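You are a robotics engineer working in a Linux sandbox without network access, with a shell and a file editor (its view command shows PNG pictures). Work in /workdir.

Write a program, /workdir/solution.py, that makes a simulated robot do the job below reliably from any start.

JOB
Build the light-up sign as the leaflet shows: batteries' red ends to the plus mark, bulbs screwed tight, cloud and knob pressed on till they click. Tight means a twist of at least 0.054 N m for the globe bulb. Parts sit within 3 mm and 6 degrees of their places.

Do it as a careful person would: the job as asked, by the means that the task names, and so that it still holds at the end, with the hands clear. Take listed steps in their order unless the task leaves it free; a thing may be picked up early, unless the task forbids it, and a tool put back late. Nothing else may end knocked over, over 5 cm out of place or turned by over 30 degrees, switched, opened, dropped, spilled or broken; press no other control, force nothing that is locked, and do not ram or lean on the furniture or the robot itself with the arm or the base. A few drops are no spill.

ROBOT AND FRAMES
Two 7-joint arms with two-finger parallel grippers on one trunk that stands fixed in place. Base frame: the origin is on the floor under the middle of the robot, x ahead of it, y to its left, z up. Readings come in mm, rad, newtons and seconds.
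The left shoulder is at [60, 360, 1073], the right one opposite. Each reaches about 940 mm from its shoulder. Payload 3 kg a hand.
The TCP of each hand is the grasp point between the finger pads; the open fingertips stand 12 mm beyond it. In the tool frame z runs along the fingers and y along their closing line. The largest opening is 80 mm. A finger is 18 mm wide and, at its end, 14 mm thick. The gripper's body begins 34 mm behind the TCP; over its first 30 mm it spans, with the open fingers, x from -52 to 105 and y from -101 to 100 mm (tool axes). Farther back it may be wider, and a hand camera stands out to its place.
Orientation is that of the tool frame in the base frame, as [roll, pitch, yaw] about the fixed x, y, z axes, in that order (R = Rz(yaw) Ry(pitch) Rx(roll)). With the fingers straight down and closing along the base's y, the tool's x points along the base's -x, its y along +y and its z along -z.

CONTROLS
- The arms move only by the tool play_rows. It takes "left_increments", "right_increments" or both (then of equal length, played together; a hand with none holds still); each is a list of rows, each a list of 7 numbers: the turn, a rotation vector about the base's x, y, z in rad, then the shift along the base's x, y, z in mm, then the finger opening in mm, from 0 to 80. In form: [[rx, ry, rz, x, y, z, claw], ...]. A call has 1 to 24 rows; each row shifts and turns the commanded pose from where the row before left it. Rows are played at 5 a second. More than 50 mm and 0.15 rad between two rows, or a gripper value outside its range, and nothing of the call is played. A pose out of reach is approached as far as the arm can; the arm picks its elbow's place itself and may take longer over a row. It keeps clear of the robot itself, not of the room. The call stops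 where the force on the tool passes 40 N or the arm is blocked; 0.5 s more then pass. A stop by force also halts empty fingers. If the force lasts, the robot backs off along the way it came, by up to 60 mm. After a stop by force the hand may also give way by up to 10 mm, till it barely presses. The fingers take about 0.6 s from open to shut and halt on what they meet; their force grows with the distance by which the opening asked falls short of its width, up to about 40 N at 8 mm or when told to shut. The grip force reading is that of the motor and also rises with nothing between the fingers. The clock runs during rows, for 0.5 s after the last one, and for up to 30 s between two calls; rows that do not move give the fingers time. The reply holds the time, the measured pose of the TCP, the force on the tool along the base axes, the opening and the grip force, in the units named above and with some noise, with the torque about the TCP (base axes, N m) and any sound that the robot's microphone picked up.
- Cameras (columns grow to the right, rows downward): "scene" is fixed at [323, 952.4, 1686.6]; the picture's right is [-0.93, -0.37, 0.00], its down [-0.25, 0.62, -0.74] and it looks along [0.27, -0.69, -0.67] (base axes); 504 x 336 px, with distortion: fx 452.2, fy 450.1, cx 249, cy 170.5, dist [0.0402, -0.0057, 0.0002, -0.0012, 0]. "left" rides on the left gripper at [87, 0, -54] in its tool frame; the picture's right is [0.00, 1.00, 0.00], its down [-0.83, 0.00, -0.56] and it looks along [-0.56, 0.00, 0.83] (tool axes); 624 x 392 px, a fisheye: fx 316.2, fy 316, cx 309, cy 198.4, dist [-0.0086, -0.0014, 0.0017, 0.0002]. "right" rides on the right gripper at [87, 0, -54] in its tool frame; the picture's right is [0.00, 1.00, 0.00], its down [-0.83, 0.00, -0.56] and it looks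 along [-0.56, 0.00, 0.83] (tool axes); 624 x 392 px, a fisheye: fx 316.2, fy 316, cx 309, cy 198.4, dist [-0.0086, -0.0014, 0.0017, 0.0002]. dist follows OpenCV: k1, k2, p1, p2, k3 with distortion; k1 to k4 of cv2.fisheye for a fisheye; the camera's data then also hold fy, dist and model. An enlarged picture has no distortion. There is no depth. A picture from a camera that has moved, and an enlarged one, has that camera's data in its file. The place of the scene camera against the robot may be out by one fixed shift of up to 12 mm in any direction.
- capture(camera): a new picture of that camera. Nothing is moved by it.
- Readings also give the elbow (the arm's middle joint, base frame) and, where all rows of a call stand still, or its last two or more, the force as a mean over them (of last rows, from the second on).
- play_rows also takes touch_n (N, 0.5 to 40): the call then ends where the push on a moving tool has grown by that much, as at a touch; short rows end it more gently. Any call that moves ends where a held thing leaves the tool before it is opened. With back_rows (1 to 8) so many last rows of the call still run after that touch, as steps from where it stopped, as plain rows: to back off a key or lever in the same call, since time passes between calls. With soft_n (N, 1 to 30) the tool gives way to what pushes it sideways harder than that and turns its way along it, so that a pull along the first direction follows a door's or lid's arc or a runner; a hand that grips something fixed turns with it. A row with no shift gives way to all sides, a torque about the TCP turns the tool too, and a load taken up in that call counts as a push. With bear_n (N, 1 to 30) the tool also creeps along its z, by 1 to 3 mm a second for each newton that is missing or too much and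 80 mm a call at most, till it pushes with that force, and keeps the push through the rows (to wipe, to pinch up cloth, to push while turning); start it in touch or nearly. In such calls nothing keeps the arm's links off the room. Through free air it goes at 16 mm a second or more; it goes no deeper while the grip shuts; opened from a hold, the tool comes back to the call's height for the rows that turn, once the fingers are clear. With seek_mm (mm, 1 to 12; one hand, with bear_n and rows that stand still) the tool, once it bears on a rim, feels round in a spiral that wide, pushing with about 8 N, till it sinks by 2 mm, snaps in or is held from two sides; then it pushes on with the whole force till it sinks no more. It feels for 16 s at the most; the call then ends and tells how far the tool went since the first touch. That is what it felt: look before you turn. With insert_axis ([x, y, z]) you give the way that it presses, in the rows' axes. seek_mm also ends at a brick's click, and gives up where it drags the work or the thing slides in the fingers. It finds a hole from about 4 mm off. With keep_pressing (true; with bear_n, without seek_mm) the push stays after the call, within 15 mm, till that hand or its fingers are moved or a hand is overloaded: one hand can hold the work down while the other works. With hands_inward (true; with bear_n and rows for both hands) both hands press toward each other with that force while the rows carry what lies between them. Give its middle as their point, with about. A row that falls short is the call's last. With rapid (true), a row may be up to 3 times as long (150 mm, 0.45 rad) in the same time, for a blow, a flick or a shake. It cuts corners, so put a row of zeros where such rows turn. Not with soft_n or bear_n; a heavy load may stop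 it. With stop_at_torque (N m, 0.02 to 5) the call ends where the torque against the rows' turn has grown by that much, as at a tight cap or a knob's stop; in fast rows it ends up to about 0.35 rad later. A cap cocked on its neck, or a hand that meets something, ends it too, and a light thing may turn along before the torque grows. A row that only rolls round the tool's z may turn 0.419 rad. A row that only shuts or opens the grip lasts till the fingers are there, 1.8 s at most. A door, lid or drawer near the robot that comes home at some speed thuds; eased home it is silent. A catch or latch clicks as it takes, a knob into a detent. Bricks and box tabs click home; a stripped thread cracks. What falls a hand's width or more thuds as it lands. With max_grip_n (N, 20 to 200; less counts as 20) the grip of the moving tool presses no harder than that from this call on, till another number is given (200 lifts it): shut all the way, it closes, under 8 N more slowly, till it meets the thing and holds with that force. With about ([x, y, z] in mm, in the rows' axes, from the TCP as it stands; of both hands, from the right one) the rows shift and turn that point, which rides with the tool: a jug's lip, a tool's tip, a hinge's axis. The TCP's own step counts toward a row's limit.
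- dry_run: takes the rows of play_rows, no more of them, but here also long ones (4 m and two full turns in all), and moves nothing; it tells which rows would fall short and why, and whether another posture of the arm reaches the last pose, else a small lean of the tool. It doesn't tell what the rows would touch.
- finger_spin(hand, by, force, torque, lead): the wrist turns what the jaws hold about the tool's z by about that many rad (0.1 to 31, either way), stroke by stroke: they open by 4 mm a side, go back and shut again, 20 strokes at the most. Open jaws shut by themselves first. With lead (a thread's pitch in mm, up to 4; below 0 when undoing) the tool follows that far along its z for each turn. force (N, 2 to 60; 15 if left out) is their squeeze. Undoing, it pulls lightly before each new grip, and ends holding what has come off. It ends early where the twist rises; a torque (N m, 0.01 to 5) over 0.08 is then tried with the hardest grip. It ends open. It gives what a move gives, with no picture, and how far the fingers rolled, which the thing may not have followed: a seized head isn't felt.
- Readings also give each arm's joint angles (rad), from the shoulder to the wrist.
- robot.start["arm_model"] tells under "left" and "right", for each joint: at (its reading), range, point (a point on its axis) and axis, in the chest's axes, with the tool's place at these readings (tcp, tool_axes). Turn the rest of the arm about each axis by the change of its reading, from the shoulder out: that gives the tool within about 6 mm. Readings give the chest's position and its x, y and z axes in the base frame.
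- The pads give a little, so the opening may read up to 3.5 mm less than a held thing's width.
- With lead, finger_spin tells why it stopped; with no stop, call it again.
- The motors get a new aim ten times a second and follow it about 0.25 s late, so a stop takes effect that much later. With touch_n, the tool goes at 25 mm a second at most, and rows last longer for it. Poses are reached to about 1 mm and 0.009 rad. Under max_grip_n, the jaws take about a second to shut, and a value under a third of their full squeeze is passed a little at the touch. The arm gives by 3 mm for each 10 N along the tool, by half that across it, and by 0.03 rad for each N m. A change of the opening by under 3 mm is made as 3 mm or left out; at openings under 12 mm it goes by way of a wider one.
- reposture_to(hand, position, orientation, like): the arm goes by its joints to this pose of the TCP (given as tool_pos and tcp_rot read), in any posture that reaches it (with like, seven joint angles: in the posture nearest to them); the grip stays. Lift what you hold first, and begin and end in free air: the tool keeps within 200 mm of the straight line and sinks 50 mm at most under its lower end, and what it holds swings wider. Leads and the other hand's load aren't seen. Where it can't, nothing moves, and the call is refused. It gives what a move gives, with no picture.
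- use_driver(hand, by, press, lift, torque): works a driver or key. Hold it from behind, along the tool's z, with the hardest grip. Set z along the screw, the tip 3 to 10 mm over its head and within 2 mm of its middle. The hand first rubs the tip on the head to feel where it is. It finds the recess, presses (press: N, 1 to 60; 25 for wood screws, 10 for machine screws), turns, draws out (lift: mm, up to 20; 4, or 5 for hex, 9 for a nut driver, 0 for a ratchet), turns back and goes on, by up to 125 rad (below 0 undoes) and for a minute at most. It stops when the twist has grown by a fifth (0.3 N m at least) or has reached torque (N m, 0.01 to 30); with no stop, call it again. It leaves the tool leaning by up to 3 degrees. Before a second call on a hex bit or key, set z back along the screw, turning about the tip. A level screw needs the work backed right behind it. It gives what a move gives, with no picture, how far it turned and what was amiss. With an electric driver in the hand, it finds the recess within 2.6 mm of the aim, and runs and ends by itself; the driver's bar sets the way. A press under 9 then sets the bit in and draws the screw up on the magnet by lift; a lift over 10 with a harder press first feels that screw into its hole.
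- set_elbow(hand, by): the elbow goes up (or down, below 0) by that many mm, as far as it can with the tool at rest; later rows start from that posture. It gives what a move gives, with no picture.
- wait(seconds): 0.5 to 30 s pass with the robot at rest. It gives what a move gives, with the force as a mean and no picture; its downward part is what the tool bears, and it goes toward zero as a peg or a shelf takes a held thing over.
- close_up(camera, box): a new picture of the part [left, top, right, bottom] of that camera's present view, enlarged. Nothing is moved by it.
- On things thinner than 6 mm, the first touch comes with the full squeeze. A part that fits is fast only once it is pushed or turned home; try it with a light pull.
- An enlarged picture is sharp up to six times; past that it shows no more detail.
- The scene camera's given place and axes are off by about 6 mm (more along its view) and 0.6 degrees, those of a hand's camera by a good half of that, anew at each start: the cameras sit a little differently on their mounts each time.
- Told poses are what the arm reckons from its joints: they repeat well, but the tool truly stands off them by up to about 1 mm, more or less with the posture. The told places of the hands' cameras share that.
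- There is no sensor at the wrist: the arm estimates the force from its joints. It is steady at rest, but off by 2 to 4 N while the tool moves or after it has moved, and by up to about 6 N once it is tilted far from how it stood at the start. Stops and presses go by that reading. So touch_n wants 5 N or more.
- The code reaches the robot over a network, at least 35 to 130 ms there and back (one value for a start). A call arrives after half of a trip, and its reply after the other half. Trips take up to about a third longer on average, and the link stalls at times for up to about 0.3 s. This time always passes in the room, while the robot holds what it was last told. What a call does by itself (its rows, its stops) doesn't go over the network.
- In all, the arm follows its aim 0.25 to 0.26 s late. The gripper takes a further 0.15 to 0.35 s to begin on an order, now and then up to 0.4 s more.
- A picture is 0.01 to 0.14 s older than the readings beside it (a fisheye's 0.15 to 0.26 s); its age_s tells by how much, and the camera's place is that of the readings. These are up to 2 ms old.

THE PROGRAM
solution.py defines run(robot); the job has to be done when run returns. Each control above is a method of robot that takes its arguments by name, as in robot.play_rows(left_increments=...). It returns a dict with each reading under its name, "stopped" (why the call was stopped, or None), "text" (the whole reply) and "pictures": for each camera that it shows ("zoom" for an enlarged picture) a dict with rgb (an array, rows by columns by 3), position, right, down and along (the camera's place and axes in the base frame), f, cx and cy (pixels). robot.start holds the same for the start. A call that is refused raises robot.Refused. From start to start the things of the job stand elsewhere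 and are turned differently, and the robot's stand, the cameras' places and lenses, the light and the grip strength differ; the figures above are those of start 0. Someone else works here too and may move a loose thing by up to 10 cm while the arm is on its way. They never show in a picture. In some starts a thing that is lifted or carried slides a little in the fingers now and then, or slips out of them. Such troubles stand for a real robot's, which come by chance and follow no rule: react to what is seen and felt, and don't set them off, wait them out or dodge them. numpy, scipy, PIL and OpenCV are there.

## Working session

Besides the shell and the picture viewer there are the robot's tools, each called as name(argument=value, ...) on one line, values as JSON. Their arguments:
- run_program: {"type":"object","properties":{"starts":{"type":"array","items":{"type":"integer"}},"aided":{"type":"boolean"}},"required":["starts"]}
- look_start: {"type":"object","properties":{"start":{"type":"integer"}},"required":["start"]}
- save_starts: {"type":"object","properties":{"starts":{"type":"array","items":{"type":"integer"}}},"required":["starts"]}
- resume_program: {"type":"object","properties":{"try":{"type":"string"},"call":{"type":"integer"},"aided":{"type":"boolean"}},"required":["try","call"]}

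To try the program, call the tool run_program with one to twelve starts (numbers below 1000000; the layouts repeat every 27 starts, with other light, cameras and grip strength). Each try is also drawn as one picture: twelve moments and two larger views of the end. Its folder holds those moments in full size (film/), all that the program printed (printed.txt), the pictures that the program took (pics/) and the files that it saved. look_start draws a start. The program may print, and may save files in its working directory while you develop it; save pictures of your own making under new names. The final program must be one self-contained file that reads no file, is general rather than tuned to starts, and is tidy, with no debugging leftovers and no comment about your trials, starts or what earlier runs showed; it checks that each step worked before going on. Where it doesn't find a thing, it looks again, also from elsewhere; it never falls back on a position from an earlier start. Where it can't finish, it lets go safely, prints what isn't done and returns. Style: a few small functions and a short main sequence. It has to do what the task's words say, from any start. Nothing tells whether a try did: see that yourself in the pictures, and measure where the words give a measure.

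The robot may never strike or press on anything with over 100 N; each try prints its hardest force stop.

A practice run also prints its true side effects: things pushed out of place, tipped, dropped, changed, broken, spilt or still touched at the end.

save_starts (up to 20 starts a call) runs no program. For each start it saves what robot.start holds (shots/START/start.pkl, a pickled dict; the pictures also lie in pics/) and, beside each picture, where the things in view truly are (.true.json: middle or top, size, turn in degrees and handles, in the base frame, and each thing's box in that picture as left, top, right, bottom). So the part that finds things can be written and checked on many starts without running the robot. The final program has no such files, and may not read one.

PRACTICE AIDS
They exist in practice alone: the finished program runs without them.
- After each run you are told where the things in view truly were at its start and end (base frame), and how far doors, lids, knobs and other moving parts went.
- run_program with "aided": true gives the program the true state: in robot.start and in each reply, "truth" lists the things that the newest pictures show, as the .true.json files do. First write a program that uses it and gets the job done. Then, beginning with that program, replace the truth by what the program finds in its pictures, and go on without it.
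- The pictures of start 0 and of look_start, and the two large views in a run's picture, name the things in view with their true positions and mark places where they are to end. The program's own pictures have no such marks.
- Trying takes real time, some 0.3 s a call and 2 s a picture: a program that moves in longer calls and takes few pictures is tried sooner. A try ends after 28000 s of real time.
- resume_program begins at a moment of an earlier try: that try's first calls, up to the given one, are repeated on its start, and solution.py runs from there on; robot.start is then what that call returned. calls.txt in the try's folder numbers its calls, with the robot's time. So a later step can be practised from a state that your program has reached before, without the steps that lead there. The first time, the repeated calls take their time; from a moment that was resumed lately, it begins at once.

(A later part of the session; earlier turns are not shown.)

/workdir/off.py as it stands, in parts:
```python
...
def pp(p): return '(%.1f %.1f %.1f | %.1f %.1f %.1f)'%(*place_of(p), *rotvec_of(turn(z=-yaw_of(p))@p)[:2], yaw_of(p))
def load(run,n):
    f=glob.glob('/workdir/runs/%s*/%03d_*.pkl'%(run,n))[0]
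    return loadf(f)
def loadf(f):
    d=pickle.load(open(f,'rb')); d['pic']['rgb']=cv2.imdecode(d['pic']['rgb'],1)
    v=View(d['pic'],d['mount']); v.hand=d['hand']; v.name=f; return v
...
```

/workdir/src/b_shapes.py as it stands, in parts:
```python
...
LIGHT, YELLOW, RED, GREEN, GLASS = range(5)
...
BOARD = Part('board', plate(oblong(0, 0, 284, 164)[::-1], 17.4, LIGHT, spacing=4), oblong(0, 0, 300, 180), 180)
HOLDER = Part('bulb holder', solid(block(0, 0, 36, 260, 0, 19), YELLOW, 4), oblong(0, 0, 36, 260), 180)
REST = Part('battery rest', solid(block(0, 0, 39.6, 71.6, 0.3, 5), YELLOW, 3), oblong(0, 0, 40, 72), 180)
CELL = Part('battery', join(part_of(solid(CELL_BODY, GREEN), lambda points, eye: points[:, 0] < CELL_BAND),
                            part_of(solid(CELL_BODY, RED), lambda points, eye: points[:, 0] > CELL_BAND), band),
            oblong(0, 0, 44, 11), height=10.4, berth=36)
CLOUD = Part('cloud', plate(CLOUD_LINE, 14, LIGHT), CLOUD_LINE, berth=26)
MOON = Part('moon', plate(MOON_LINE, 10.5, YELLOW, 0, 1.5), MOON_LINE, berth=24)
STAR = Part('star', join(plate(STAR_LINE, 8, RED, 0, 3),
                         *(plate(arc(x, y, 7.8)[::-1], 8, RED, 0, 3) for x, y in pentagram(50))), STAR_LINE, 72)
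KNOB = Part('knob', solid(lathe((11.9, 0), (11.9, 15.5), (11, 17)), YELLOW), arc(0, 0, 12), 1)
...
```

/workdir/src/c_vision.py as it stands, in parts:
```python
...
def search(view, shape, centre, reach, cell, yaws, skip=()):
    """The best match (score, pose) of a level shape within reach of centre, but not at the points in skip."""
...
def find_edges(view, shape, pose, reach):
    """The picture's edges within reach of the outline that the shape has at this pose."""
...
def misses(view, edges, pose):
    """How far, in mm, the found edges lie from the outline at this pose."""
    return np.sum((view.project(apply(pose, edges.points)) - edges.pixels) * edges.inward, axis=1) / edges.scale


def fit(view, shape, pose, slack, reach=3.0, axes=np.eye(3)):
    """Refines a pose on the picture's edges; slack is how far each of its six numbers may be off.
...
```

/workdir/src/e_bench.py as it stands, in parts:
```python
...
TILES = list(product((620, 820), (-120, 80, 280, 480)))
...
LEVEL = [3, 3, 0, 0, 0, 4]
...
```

View /tmp/m.png

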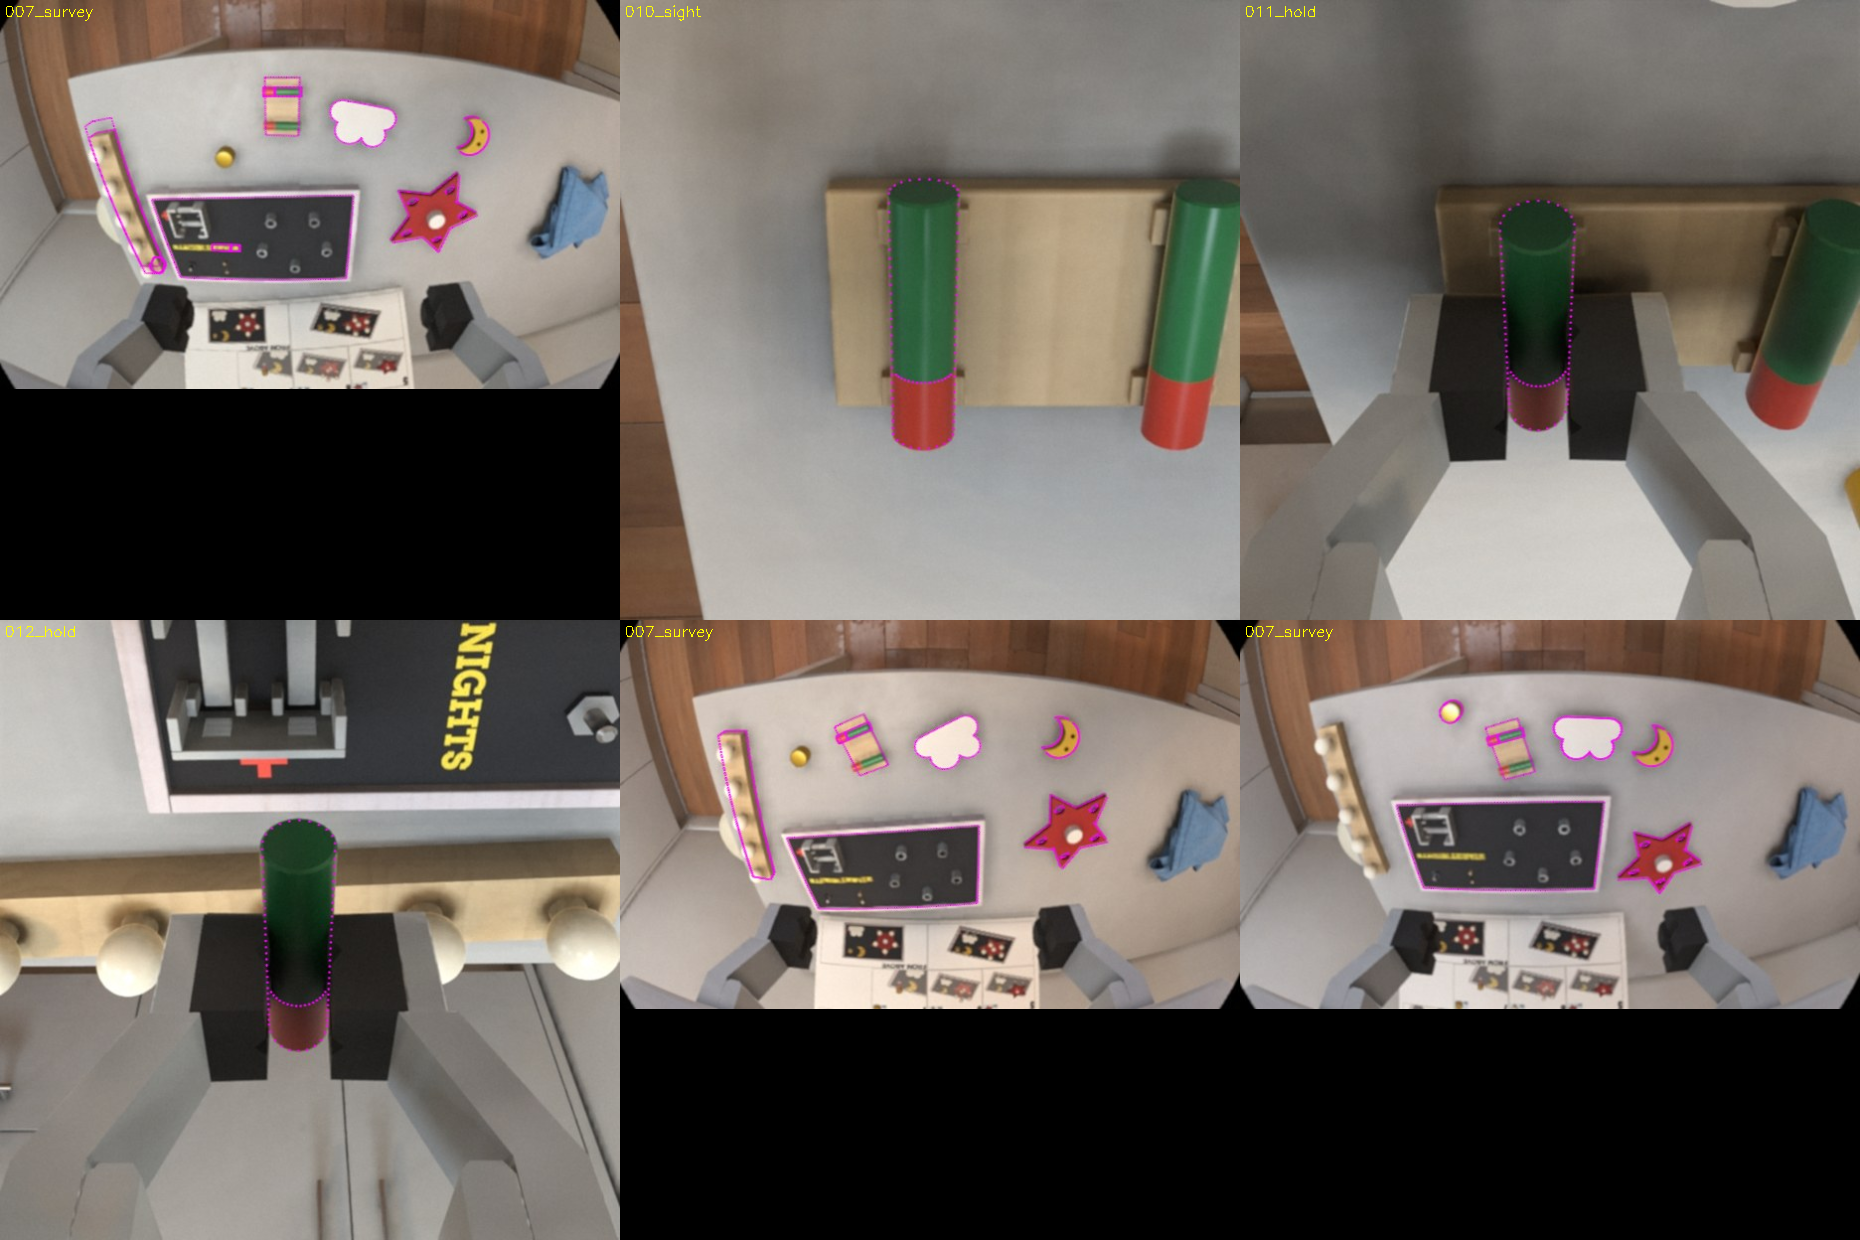

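```bash
cd /workdir && python3 - <<'EOF'
from off import *
for run,tz,truth in (('013_start3',740.5,(661,29)),('013_start0',739.2,(630,-33))):
    v=load(run,7)
    for tile in TILES:
        sc,p=search(v,KNOB.shape,np.r_[tile,tz],105,2,[0])
        p2,sh=fit(v,KNOB.shape,p,LEVEL,3)
        print(run,tile,'%.2f'%sc,pp(p),'%.2f'%sh,pp(p2))
    sc,p=search(v,KNOB.shape,np.r_[truth,tz],15,2,[0]); p2,sh=fit(v,KNOB.shape,p,LEVEL,3); print('true',sc,pp(p),sh,pp(p2))
v=load('013_start9',7)
for tile in TILES[::4]:
    yaws=np.arange(0,180,np.degrees(8/130))
    sc,p=search(v,HOLDER.shape,np.r_[tile,740.5],105,4,yaws); p2,sh=fit(v,HOLDER.shape,p,LEVEL,6); print(tile,sc,pp(p),sh,pp(p2))
ims=[]
for run in ('013_start3','013_start0','013_start9'):
    v=load(run,7); 
    a=v.picture['rgb'][90:290,60:260,::-1]; t=np.clip(v.tints[YELLOW][90:290,60:260]*250+80,0,255).astype('uint8')
    ims.append(np.vstack([cv2.resize(a,None,fx=3,fy=3,interpolation=cv2.INTER_CUBIC),cv2.resize(cv2.cvtColor(t,8),None,fx=3,fy=3,interpolation=cv2.INTER_CUBIC)]))
cv2.imwrite('/tmp/m.png',np.hstack(ims))
EOF
```

```text
013_start3 (620, -120) 0.32 (624.0 -142.0 740.5 | 0.0 0.0 0.0) 0.44 (624.7 -143.3 740.5 | 0.0 0.0 0.2)
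013_start3 (620, 80) 0.81 (662.0 26.0 740.5 | 0.0 0.0 0.0) 0.54 (661.4 26.2 740.5 | 0.0 0.0 -0.2)
013_start3 (620, 280) 0.58 (614.0 362.0 740.5 | 0.0 0.0 0.0) 0.43 (615.8 360.6 740.5 | 0.0 0.0 0.1)
013_start3 (620, 480) 0.24 (516.0 472.0 740.5 | 0.0 0.0 0.0) 0.40 (513.7 471.4 740.5 | 0.0 0.0 0.0)
013_start3 (820, -120) 0.35 (866.0 -130.0 740.5 | 0.0 0.0 0.0) 0.58 (863.0 -130.5 740.5 | 0.0 0.0 0.1)
013_start3 (820, 80) 0.27 (808.0 16.0 740.5 | 0.0 0.0 0.0) 0.33 (806.4 18.1 740.5 | 0.0 0.0 0.0)
013_start3 (820, 280) 0.45 (802.0 340.0 740.5 | 0.0 0.0 0.0) 0.44 (801.6 336.7 740.5 | 0.0 0.0 0.0)
013_start3 (820, 480) 0.23 (790.0 560.0 740.5 | 0.0 0.0 0.0) 0.42 (789.1 555.2 740.5 | 0.0 0.0 0.0)
true 0.7932207882404327 (661.0 27.0 740.5 | 0.0 0.0 0.0) 0.5416666666666666 (661.4 26.2 740.5 | 0.0 0.0 -0.2)
013_start0 (620, -120) 0.75 (628.0 -32.0 739.2 | 0.0 0.0 0.0) 0.50 (627.7 -32.3 739.2 | 0.0 0.0 0.2)
013_start0 (620, 80) 0.35 (598.0 26.0 739.2 | 0.0 0.0 0.0) 0.39 (598.1 30.7 739.2 | 0.0 0.0 0.1)
013_start0 (620, 280) 0.56 (592.0 310.0 739.2 | 0.0 0.0 0.0) 0.43 (593.0 309.5 739.2 | 0.0 0.0 -0.2)
013_start0 (620, 480) 0.23 (516.0 476.0 739.2 | 0.0 0.0 0.0) 0.46 (513.7 474.8 739.2 | 0.0 0.0 0.0)
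013_start0 (820, -120) 0.35 (836.0 -150.0 739.2 | 0.0 0.0 0.0) 0.55 (834.9 -149.0 739.2 | 0.0 0.0 0.0)
013_start0 (820, 80) 0.29 (838.0 32.0 739.2 | 0.0 0.0 0.0) 0.36 (835.8 31.5 739.2 | 0.0 0.0 -0.1)
013_start0 (820, 280) 0.41 (790.0 352.0 739.2 | 0.0 0.0 0.0) 0.44 (790.1 348.1 739.2 | 0.0 0.0 0.1)
013_start0 (820, 480) 0.42 (754.0 390.0 739.2 | 0.0 0.0 0.0) 0.40 (753.7 391.3 739.2 | 0.0 0.0 0.1)
true 0.7956119179725647 (628.0 -35.0 739.2 | 0.0 0.0 0.0) 0.5555555555555556 (629.4 -36.1 739.2 | 0.0 0.0 0.2)
(620, -120) 0.5301098749041557 (700.0 -156.0 740.5 | 0.0 0.0 91.7) 0.5414012738853503 (697.7 -159.3 740.5 | 0.0 0.0 91.3)
(820, -120) 0.41383666591718793 (716.0 -156.0 740.5 | 0.0 0.0 91.7) 0.40764331210191085 (716.1 -158.8 740.5 | 0.0 0.0 91.4)
```

View /tmp/m.png

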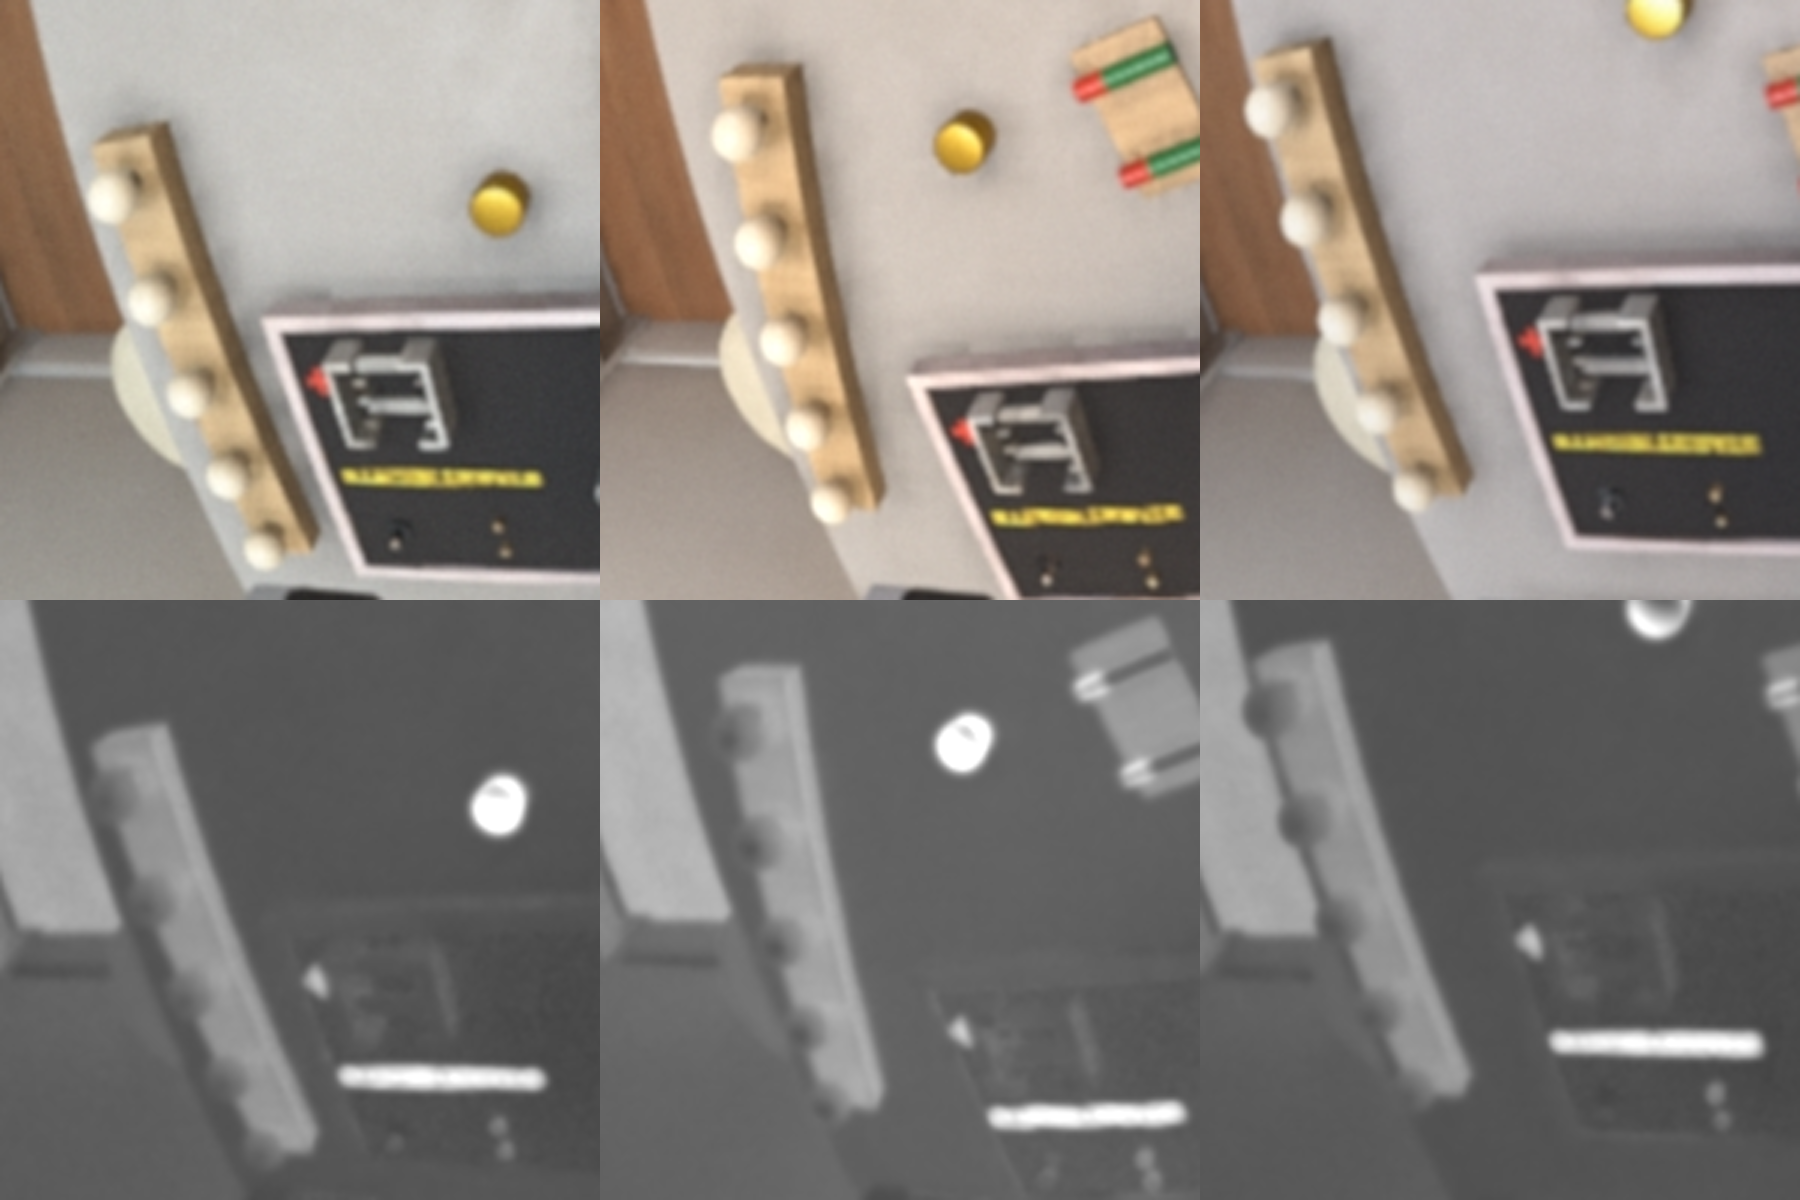

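```bash
cd /workdir && cat > ev.py <<'EOF'
from off import *
import json,re,sys
names={'sign board':BOARD,'large star':STAR,'crescent moon':MOON,'small battery':CELL,'cloud cover':CLOUD,'dimmer knob':KNOB,'bulb holder':HOLDER,'battery rest':REST}
rows={p.name:([],[]) for p in names.values()}
for d in sorted(glob.glob('runs/01[23]_start*')):
    s=int(d.split('start')[1]); T=json.load(open(glob.glob('shots/%d/pics/*scene.true.json'%(s%27))[0]))
    fs=sorted(glob.glob(d+'/*_survey.pkl'))
    for f in fs[1:2]:
        v=loadf(f)
        for nm,part in names.items():
            cs=[np.array(t['centre'][:2]) for t in T if t['name']==nm]
            cell=np.clip(np.abs(part.outline).max()/12,2,4)
            yaws=np.arange(0,part.period,np.degrees(2*cell/np.abs(part.outline).max()))
            tr=[];fa=[]
            for tile in TILES:
                sc,p=search(v,part.shape,np.r_[tile,740+part.height],105,cell,yaws)
                p,sh=fit(v,part.shape,p,LEVEL,1.5*cell)
                e=find_edges(v,part.shape,p,2*cell/2); m=np.abs(misses(v,e,p))*e.scale
                sh2=np.sum(m<2)/max(e.expected,1)
                (tr if min(np.linalg.norm(c-p[:2,3]) for c in cs)<22 else fa).append((round(float(sc),2),round(float(sh),2),round(float(sh2),2),[int(x) for x in p[:2,3]]))
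            print(d[5:],nm[:12].ljust(12),max(tr) if tr else None,' | ',sorted(fa)[::-1][:2])
EOF
python3 ev.py | sort -s -k2,3
```

```text
Traceback (most recent call last):
  File "/workdir/ev.py", line 11, in <module>
    cs=[np.array(t['centre'][:2]) for t in T if t['name']==nm]
                                                ~^^^^^^^^
TypeError: string indices must be integers, not 'str'
```

```bash
cd /workdir && sed -i "s/\[0\]))$/[0]))['things']/" ev.py && python3 ev.py | sort -s -k2,3
```

```text
012_start2 battery rest (0.53, 0.84, 0.92, [597, 75])  |  [(0.45, 0.62, 0.66, [596, -139]), (0.42, 0.3, 0.53, [821, 340])]
013_start0 battery rest (0.54, 0.92, 0.92, [619, 48])  |  [(0.44, 0.56, 0.61, [622, -137]), (0.42, 0.29, 0.4, [732, 379])]
013_start11 battery rest (0.54, 0.9, 0.9, [619, 48])  |  [(0.44, 0.53, 0.69, [871, -149]), (0.43, 0.61, 0.65, [693, -147])]
013_start12 battery rest (0.54, 0.86, 0.91, [592, 114])  |  [(0.44, 0.53, 0.62, [649, -113]), (0.44, 0.29, 0.42, [763, 400])]
013_start3 battery rest (0.56, 0.9, 0.96, [597, 103])  |  [(0.43, 0.57, 0.62, [650, -151]), (0.4, 0.25, 0.4, [747, 356])]
013_start5 battery rest (0.55, 0.88, 0.94, [598, 112])  |  [(0.45, 0.3, 0.45, [804, 373]), (0.44, 0.25, 0.47, [804, 375])]
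013_start9 battery rest (0.55, 0.88, 0.92, [622, 88])  |  [(0.43, 0.57, 0.66, [604, -163]), (0.42, 0.29, 0.49, [786, 345])]
012_start2 bulb holder  (0.57, 0.83, 0.86, [690, -138])  |  [(0.45, 0.61, 0.63, [716, -138]), (0.23, 0.13, 0.16, [676, 378])]
013_start0 bulb holder  (0.56, 0.76, 0.85, [715, -145])  |  [(0.26, 0.11, 0.17, [706, 317]), (0.23, 0.14, 0.18, [713, 316])]
013_start11 bulb holder  (0.52, 0.78, 0.8, [787, -146])  |  [(0.39, 0.57, 0.59, [725, -145]), (0.25, 0.14, 0.22, [713, 359])]
013_start12 bulb holder  (0.55, 0.83, 0.84, [742, -113])  |  [(0.25, 0.14, 0.18, [752, 334]), (0.24, 0.18, 0.22, [683, 334])]
013_start3 bulb holder  (0.57, 0.78, 0.89, [744, -145])  |  [(0.28, 0.18, 0.24, [725, 314]), (0.27, 0.18, 0.24, [725, 314])]
013_start5 bulb holder  (0.53, 0.7, 0.83, [801, -132])  |  [(0.32, 0.48, 0.52, [727, -126]), (0.23, 0.25, 0.31, [880, 426])]
013_start9 bulb holder  (0.53, 0.55, 0.82, [697, -159])  |  [(0.26, 0.12, 0.15, [701, 306]), (0.24, 0.24, 0.29, [914, -7])]
012_start2 cloud cover  (0.88, 0.99, 0.99, [598, 204])  |  [(0.67, 0.45, 0.6, [557, -164]), (0.59, 0.44, 0.62, [730, -15])]
013_start0 cloud cover  (0.87, 0.99, 0.99, [615, 157])  |  [(0.68, 0.44, 0.67, [762, -185]), (0.61, 0.36, 0.54, [640, -168])]
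013_start11 cloud cover  (0.88, 0.99, 0.99, [623, 177])  |  [(0.71, 0.59, 0.83, [895, -158]), (0.62, 0.4, 0.59, [720, -168])]
013_start12 cloud cover  (0.87, 0.99, 0.99, [632, 227])  |  [(0.64, 0.52, 0.65, [889, -149]), (0.53, 0.41, 0.61, [911, 5])]
013_start3 cloud cover  (0.88, 0.99, 0.99, [616, 196])  |  [(0.65, 0.53, 0.66, [734, -171]), (0.65, 0.52, 0.72, [675, -159])]
013_start5 cloud cover  (0.88, 0.99, 0.99, [610, 222])  |  [(0.7, 0.53, 0.78, [910, -151]), (0.6, 0.42, 0.42, [553, 83])]
013_start9 cloud cover  (0.88, 0.99, 0.99, [604, 180])  |  [(0.69, 0.51, 0.69, [743, -180]), (0.63, 0.5, 0.62, [623, -169])]
012_start2 crescent moo (0.79, 0.92, 1.0, [635, 373])  |  [(0.4, 0.37, 0.54, [787, 402]), (0.39, 0.34, 0.47, [831, 336])]
013_start0 crescent moo (0.79, 0.84, 0.99, [600, 295])  |  [(0.4, 0.34, 0.53, [749, 368]), (0.4, 0.34, 0.43, [736, 393])]
013_start11 crescent moo (0.81, 0.95, 1.0, [607, 360])  |  [(0.41, 0.4, 0.59, [811, 349]), (0.4, 0.32, 0.72, [680, -148])]
013_start12 crescent moo (0.81, 0.86, 1.0, [649, 306])  |  [(0.39, 0.28, 0.5, [811, 390]), (0.38, 0.34, 0.61, [635, -115])]
013_start3 crescent moo (0.79, 0.7, 1.0, [627, 351])  |  [(0.41, 0.28, 0.43, [744, 362]), (0.36, 0.3, 0.59, [637, -154])]
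013_start5 crescent moo (0.78, 0.62, 1.0, [640, 360])  |  [(0.4, 0.3, 0.55, [813, 387]), (0.39, 0.38, 0.59, [844, 345])]
013_start9 crescent moo (0.76, 0.84, 1.0, [613, 264])  |  [(0.41, 0.32, 0.53, [830, 322]), (0.35, 0.38, 0.51, [807, 1])]
012_start2 dimmer knob  (0.71, 0.8, 1.0, [584, 18])  |  [(0.58, 0.49, 0.58, [622, 377]), (0.47, 0.45, 0.61, [797, 394])]
013_start0 dimmer knob  (0.75, 0.47, 0.68, [627, -31])  |  [(0.56, 0.48, 0.59, [588, 302]), (0.43, 0.39, 0.56, [752, 390])]
013_start11 dimmer knob  (0.79, 0.47, 0.79, [657, -74])  |  [(0.59, 0.57, 0.72, [594, 366]), (0.45, 0.56, 0.69, [828, 347])]
013_start12 dimmer knob  (0.74, 0.77, 1.0, [580, 9])  |  [(0.59, 0.54, 0.68, [640, 317]), (0.43, 0.46, 0.66, [829, 397])]
013_start3 dimmer knob  (0.81, 0.56, 0.75, [661, 26])  |  [(0.58, 0.4, 0.65, [616, 361]), (0.44, 0.46, 0.72, [802, 337])]
013_start5 dimmer knob  (0.69, 0.83, 1.0, [588, 39])  |  [(0.57, 0.47, 0.56, [627, 366]), (0.47, 0.54, 0.76, [858, 338])]
013_start9 dimmer knob  (0.68, 0.84, 1.0, [568, 19])  |  [(0.52, 0.44, 0.57, [602, 274]), (0.46, 0.51, 0.81, [848, 322])]
012_start2 large star   (0.67, 0.79, 0.97, [788, 354])  |  [(0.19, 0.17, 0.25, [771, 407]), (0.14, 0.18, 0.27, [763, -151])]
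013_start0 large star   (0.66, 0.71, 0.99, [748, 350])  |  [(0.19, 0.14, 0.21, [726, 400]), (0.18, 0.16, 0.21, [693, 347])]
013_start11 large star   (0.7, 0.89, 0.98, [785, 343])  |  [(0.21, 0.17, 0.23, [758, 390]), (0.13, 0.18, 0.24, [757, -157])]
013_start12 large star   (0.67, 0.74, 0.95, [788, 379])  |  [(0.13, 0.16, 0.27, [794, -97]), (0.13, 0.14, 0.24, [683, -229])]
013_start3 large star   (0.67, 0.71, 0.99, [760, 325])  |  [(0.18, 0.12, 0.17, [712, 309]), (0.14, 0.18, 0.27, [759, -156])]
013_start5 large star   (0.59, 0.65, 0.98, [818, 342])  |  [(0.19, 0.14, 0.24, [799, 394]), (0.13, 0.16, 0.24, [677, -228])]
013_start9 large star   (0.64, 0.69, 0.98, [804, 318])  |  [(0.13, 0.15, 0.22, [651, -171]), (0.13, 0.12, 0.16, [764, 377])]
012_start2 sign board   (0.94, 1.0, 1.0, [765, 83])  |  [(0.53, 0.47, 0.52, [704, 141]), (0.43, 0.5, 0.55, [696, -188])]
013_start0 sign board   (0.92, 0.84, 1.0, [823, 66])  |  [(0.5, 0.42, 0.57, [831, -20]), (0.39, 0.26, 0.42, [692, -190])]
013_start11 sign board   (0.94, 1.0, 1.0, [794, 58])  |  [(0.48, 0.43, 0.49, [728, 113]), (0.45, 0.61, 0.66, [799, -13])]
013_start12 sign board   (0.93, 0.92, 1.0, [805, 78])  |  [(0.44, 0.48, 0.58, [799, -9]), (0.4, 0.28, 0.36, [778, 451])]
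013_start3 sign board   (0.94, 0.98, 1.0, [797, 52])  |  [(0.48, 0.65, 0.7, [798, -7]), (0.39, 0.38, 0.45, [792, 206])]
013_start5 sign board   (0.94, 0.78, 1.0, [783, 76])  |  [(0.5, 0.43, 0.46, [715, 130]), (0.46, 0.45, 0.6, [789, -10])]
013_start9 sign board   (0.93, 0.91, 1.0, [771, 65])  |  [(0.61, 0.5, 0.67, [772, -22]), (0.46, 0.42, 0.5, [768, 202])]
012_start2 small batter (0.68, 0.94, 0.98, [577, 74])  |  [(0.4, 0.54, 0.66, [741, 322]), (0.36, 0.28, 0.52, [782, 403])]
013_start0 small batter (0.69, 0.84, 0.96, [599, 41])  |  [(0.45, 0.49, 0.66, [703, 315]), (0.41, 0.37, 0.51, [763, 364])]
013_start11 small batter (0.69, 0.86, 0.98, [599, 42])  |  [(0.42, 0.49, 0.69, [745, 302]), (0.35, 0.37, 0.54, [772, 391])]
013_start12 small batter (0.69, 0.96, 0.99, [572, 107])  |  [(0.42, 0.33, 0.39, [800, 384]), (0.41, 0.47, 0.64, [761, 329])]
013_start3 small batter (0.67, 1.0, 1.0, [576, 103])  |  [(0.42, 0.47, 0.61, [727, 279]), (0.42, 0.45, 0.65, [708, 335])]
013_start5 small batter (0.66, 0.87, 0.96, [578, 106])  |  [(0.41, 0.36, 0.58, [833, 357]), (0.36, 0.46, 0.57, [812, 390])]
013_start9 small batter (0.66, 0.91, 0.97, [602, 82])  |  [(0.41, 0.37, 0.59, [817, 331]), (0.31, 0.39, 0.47, [738, -61])]
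```

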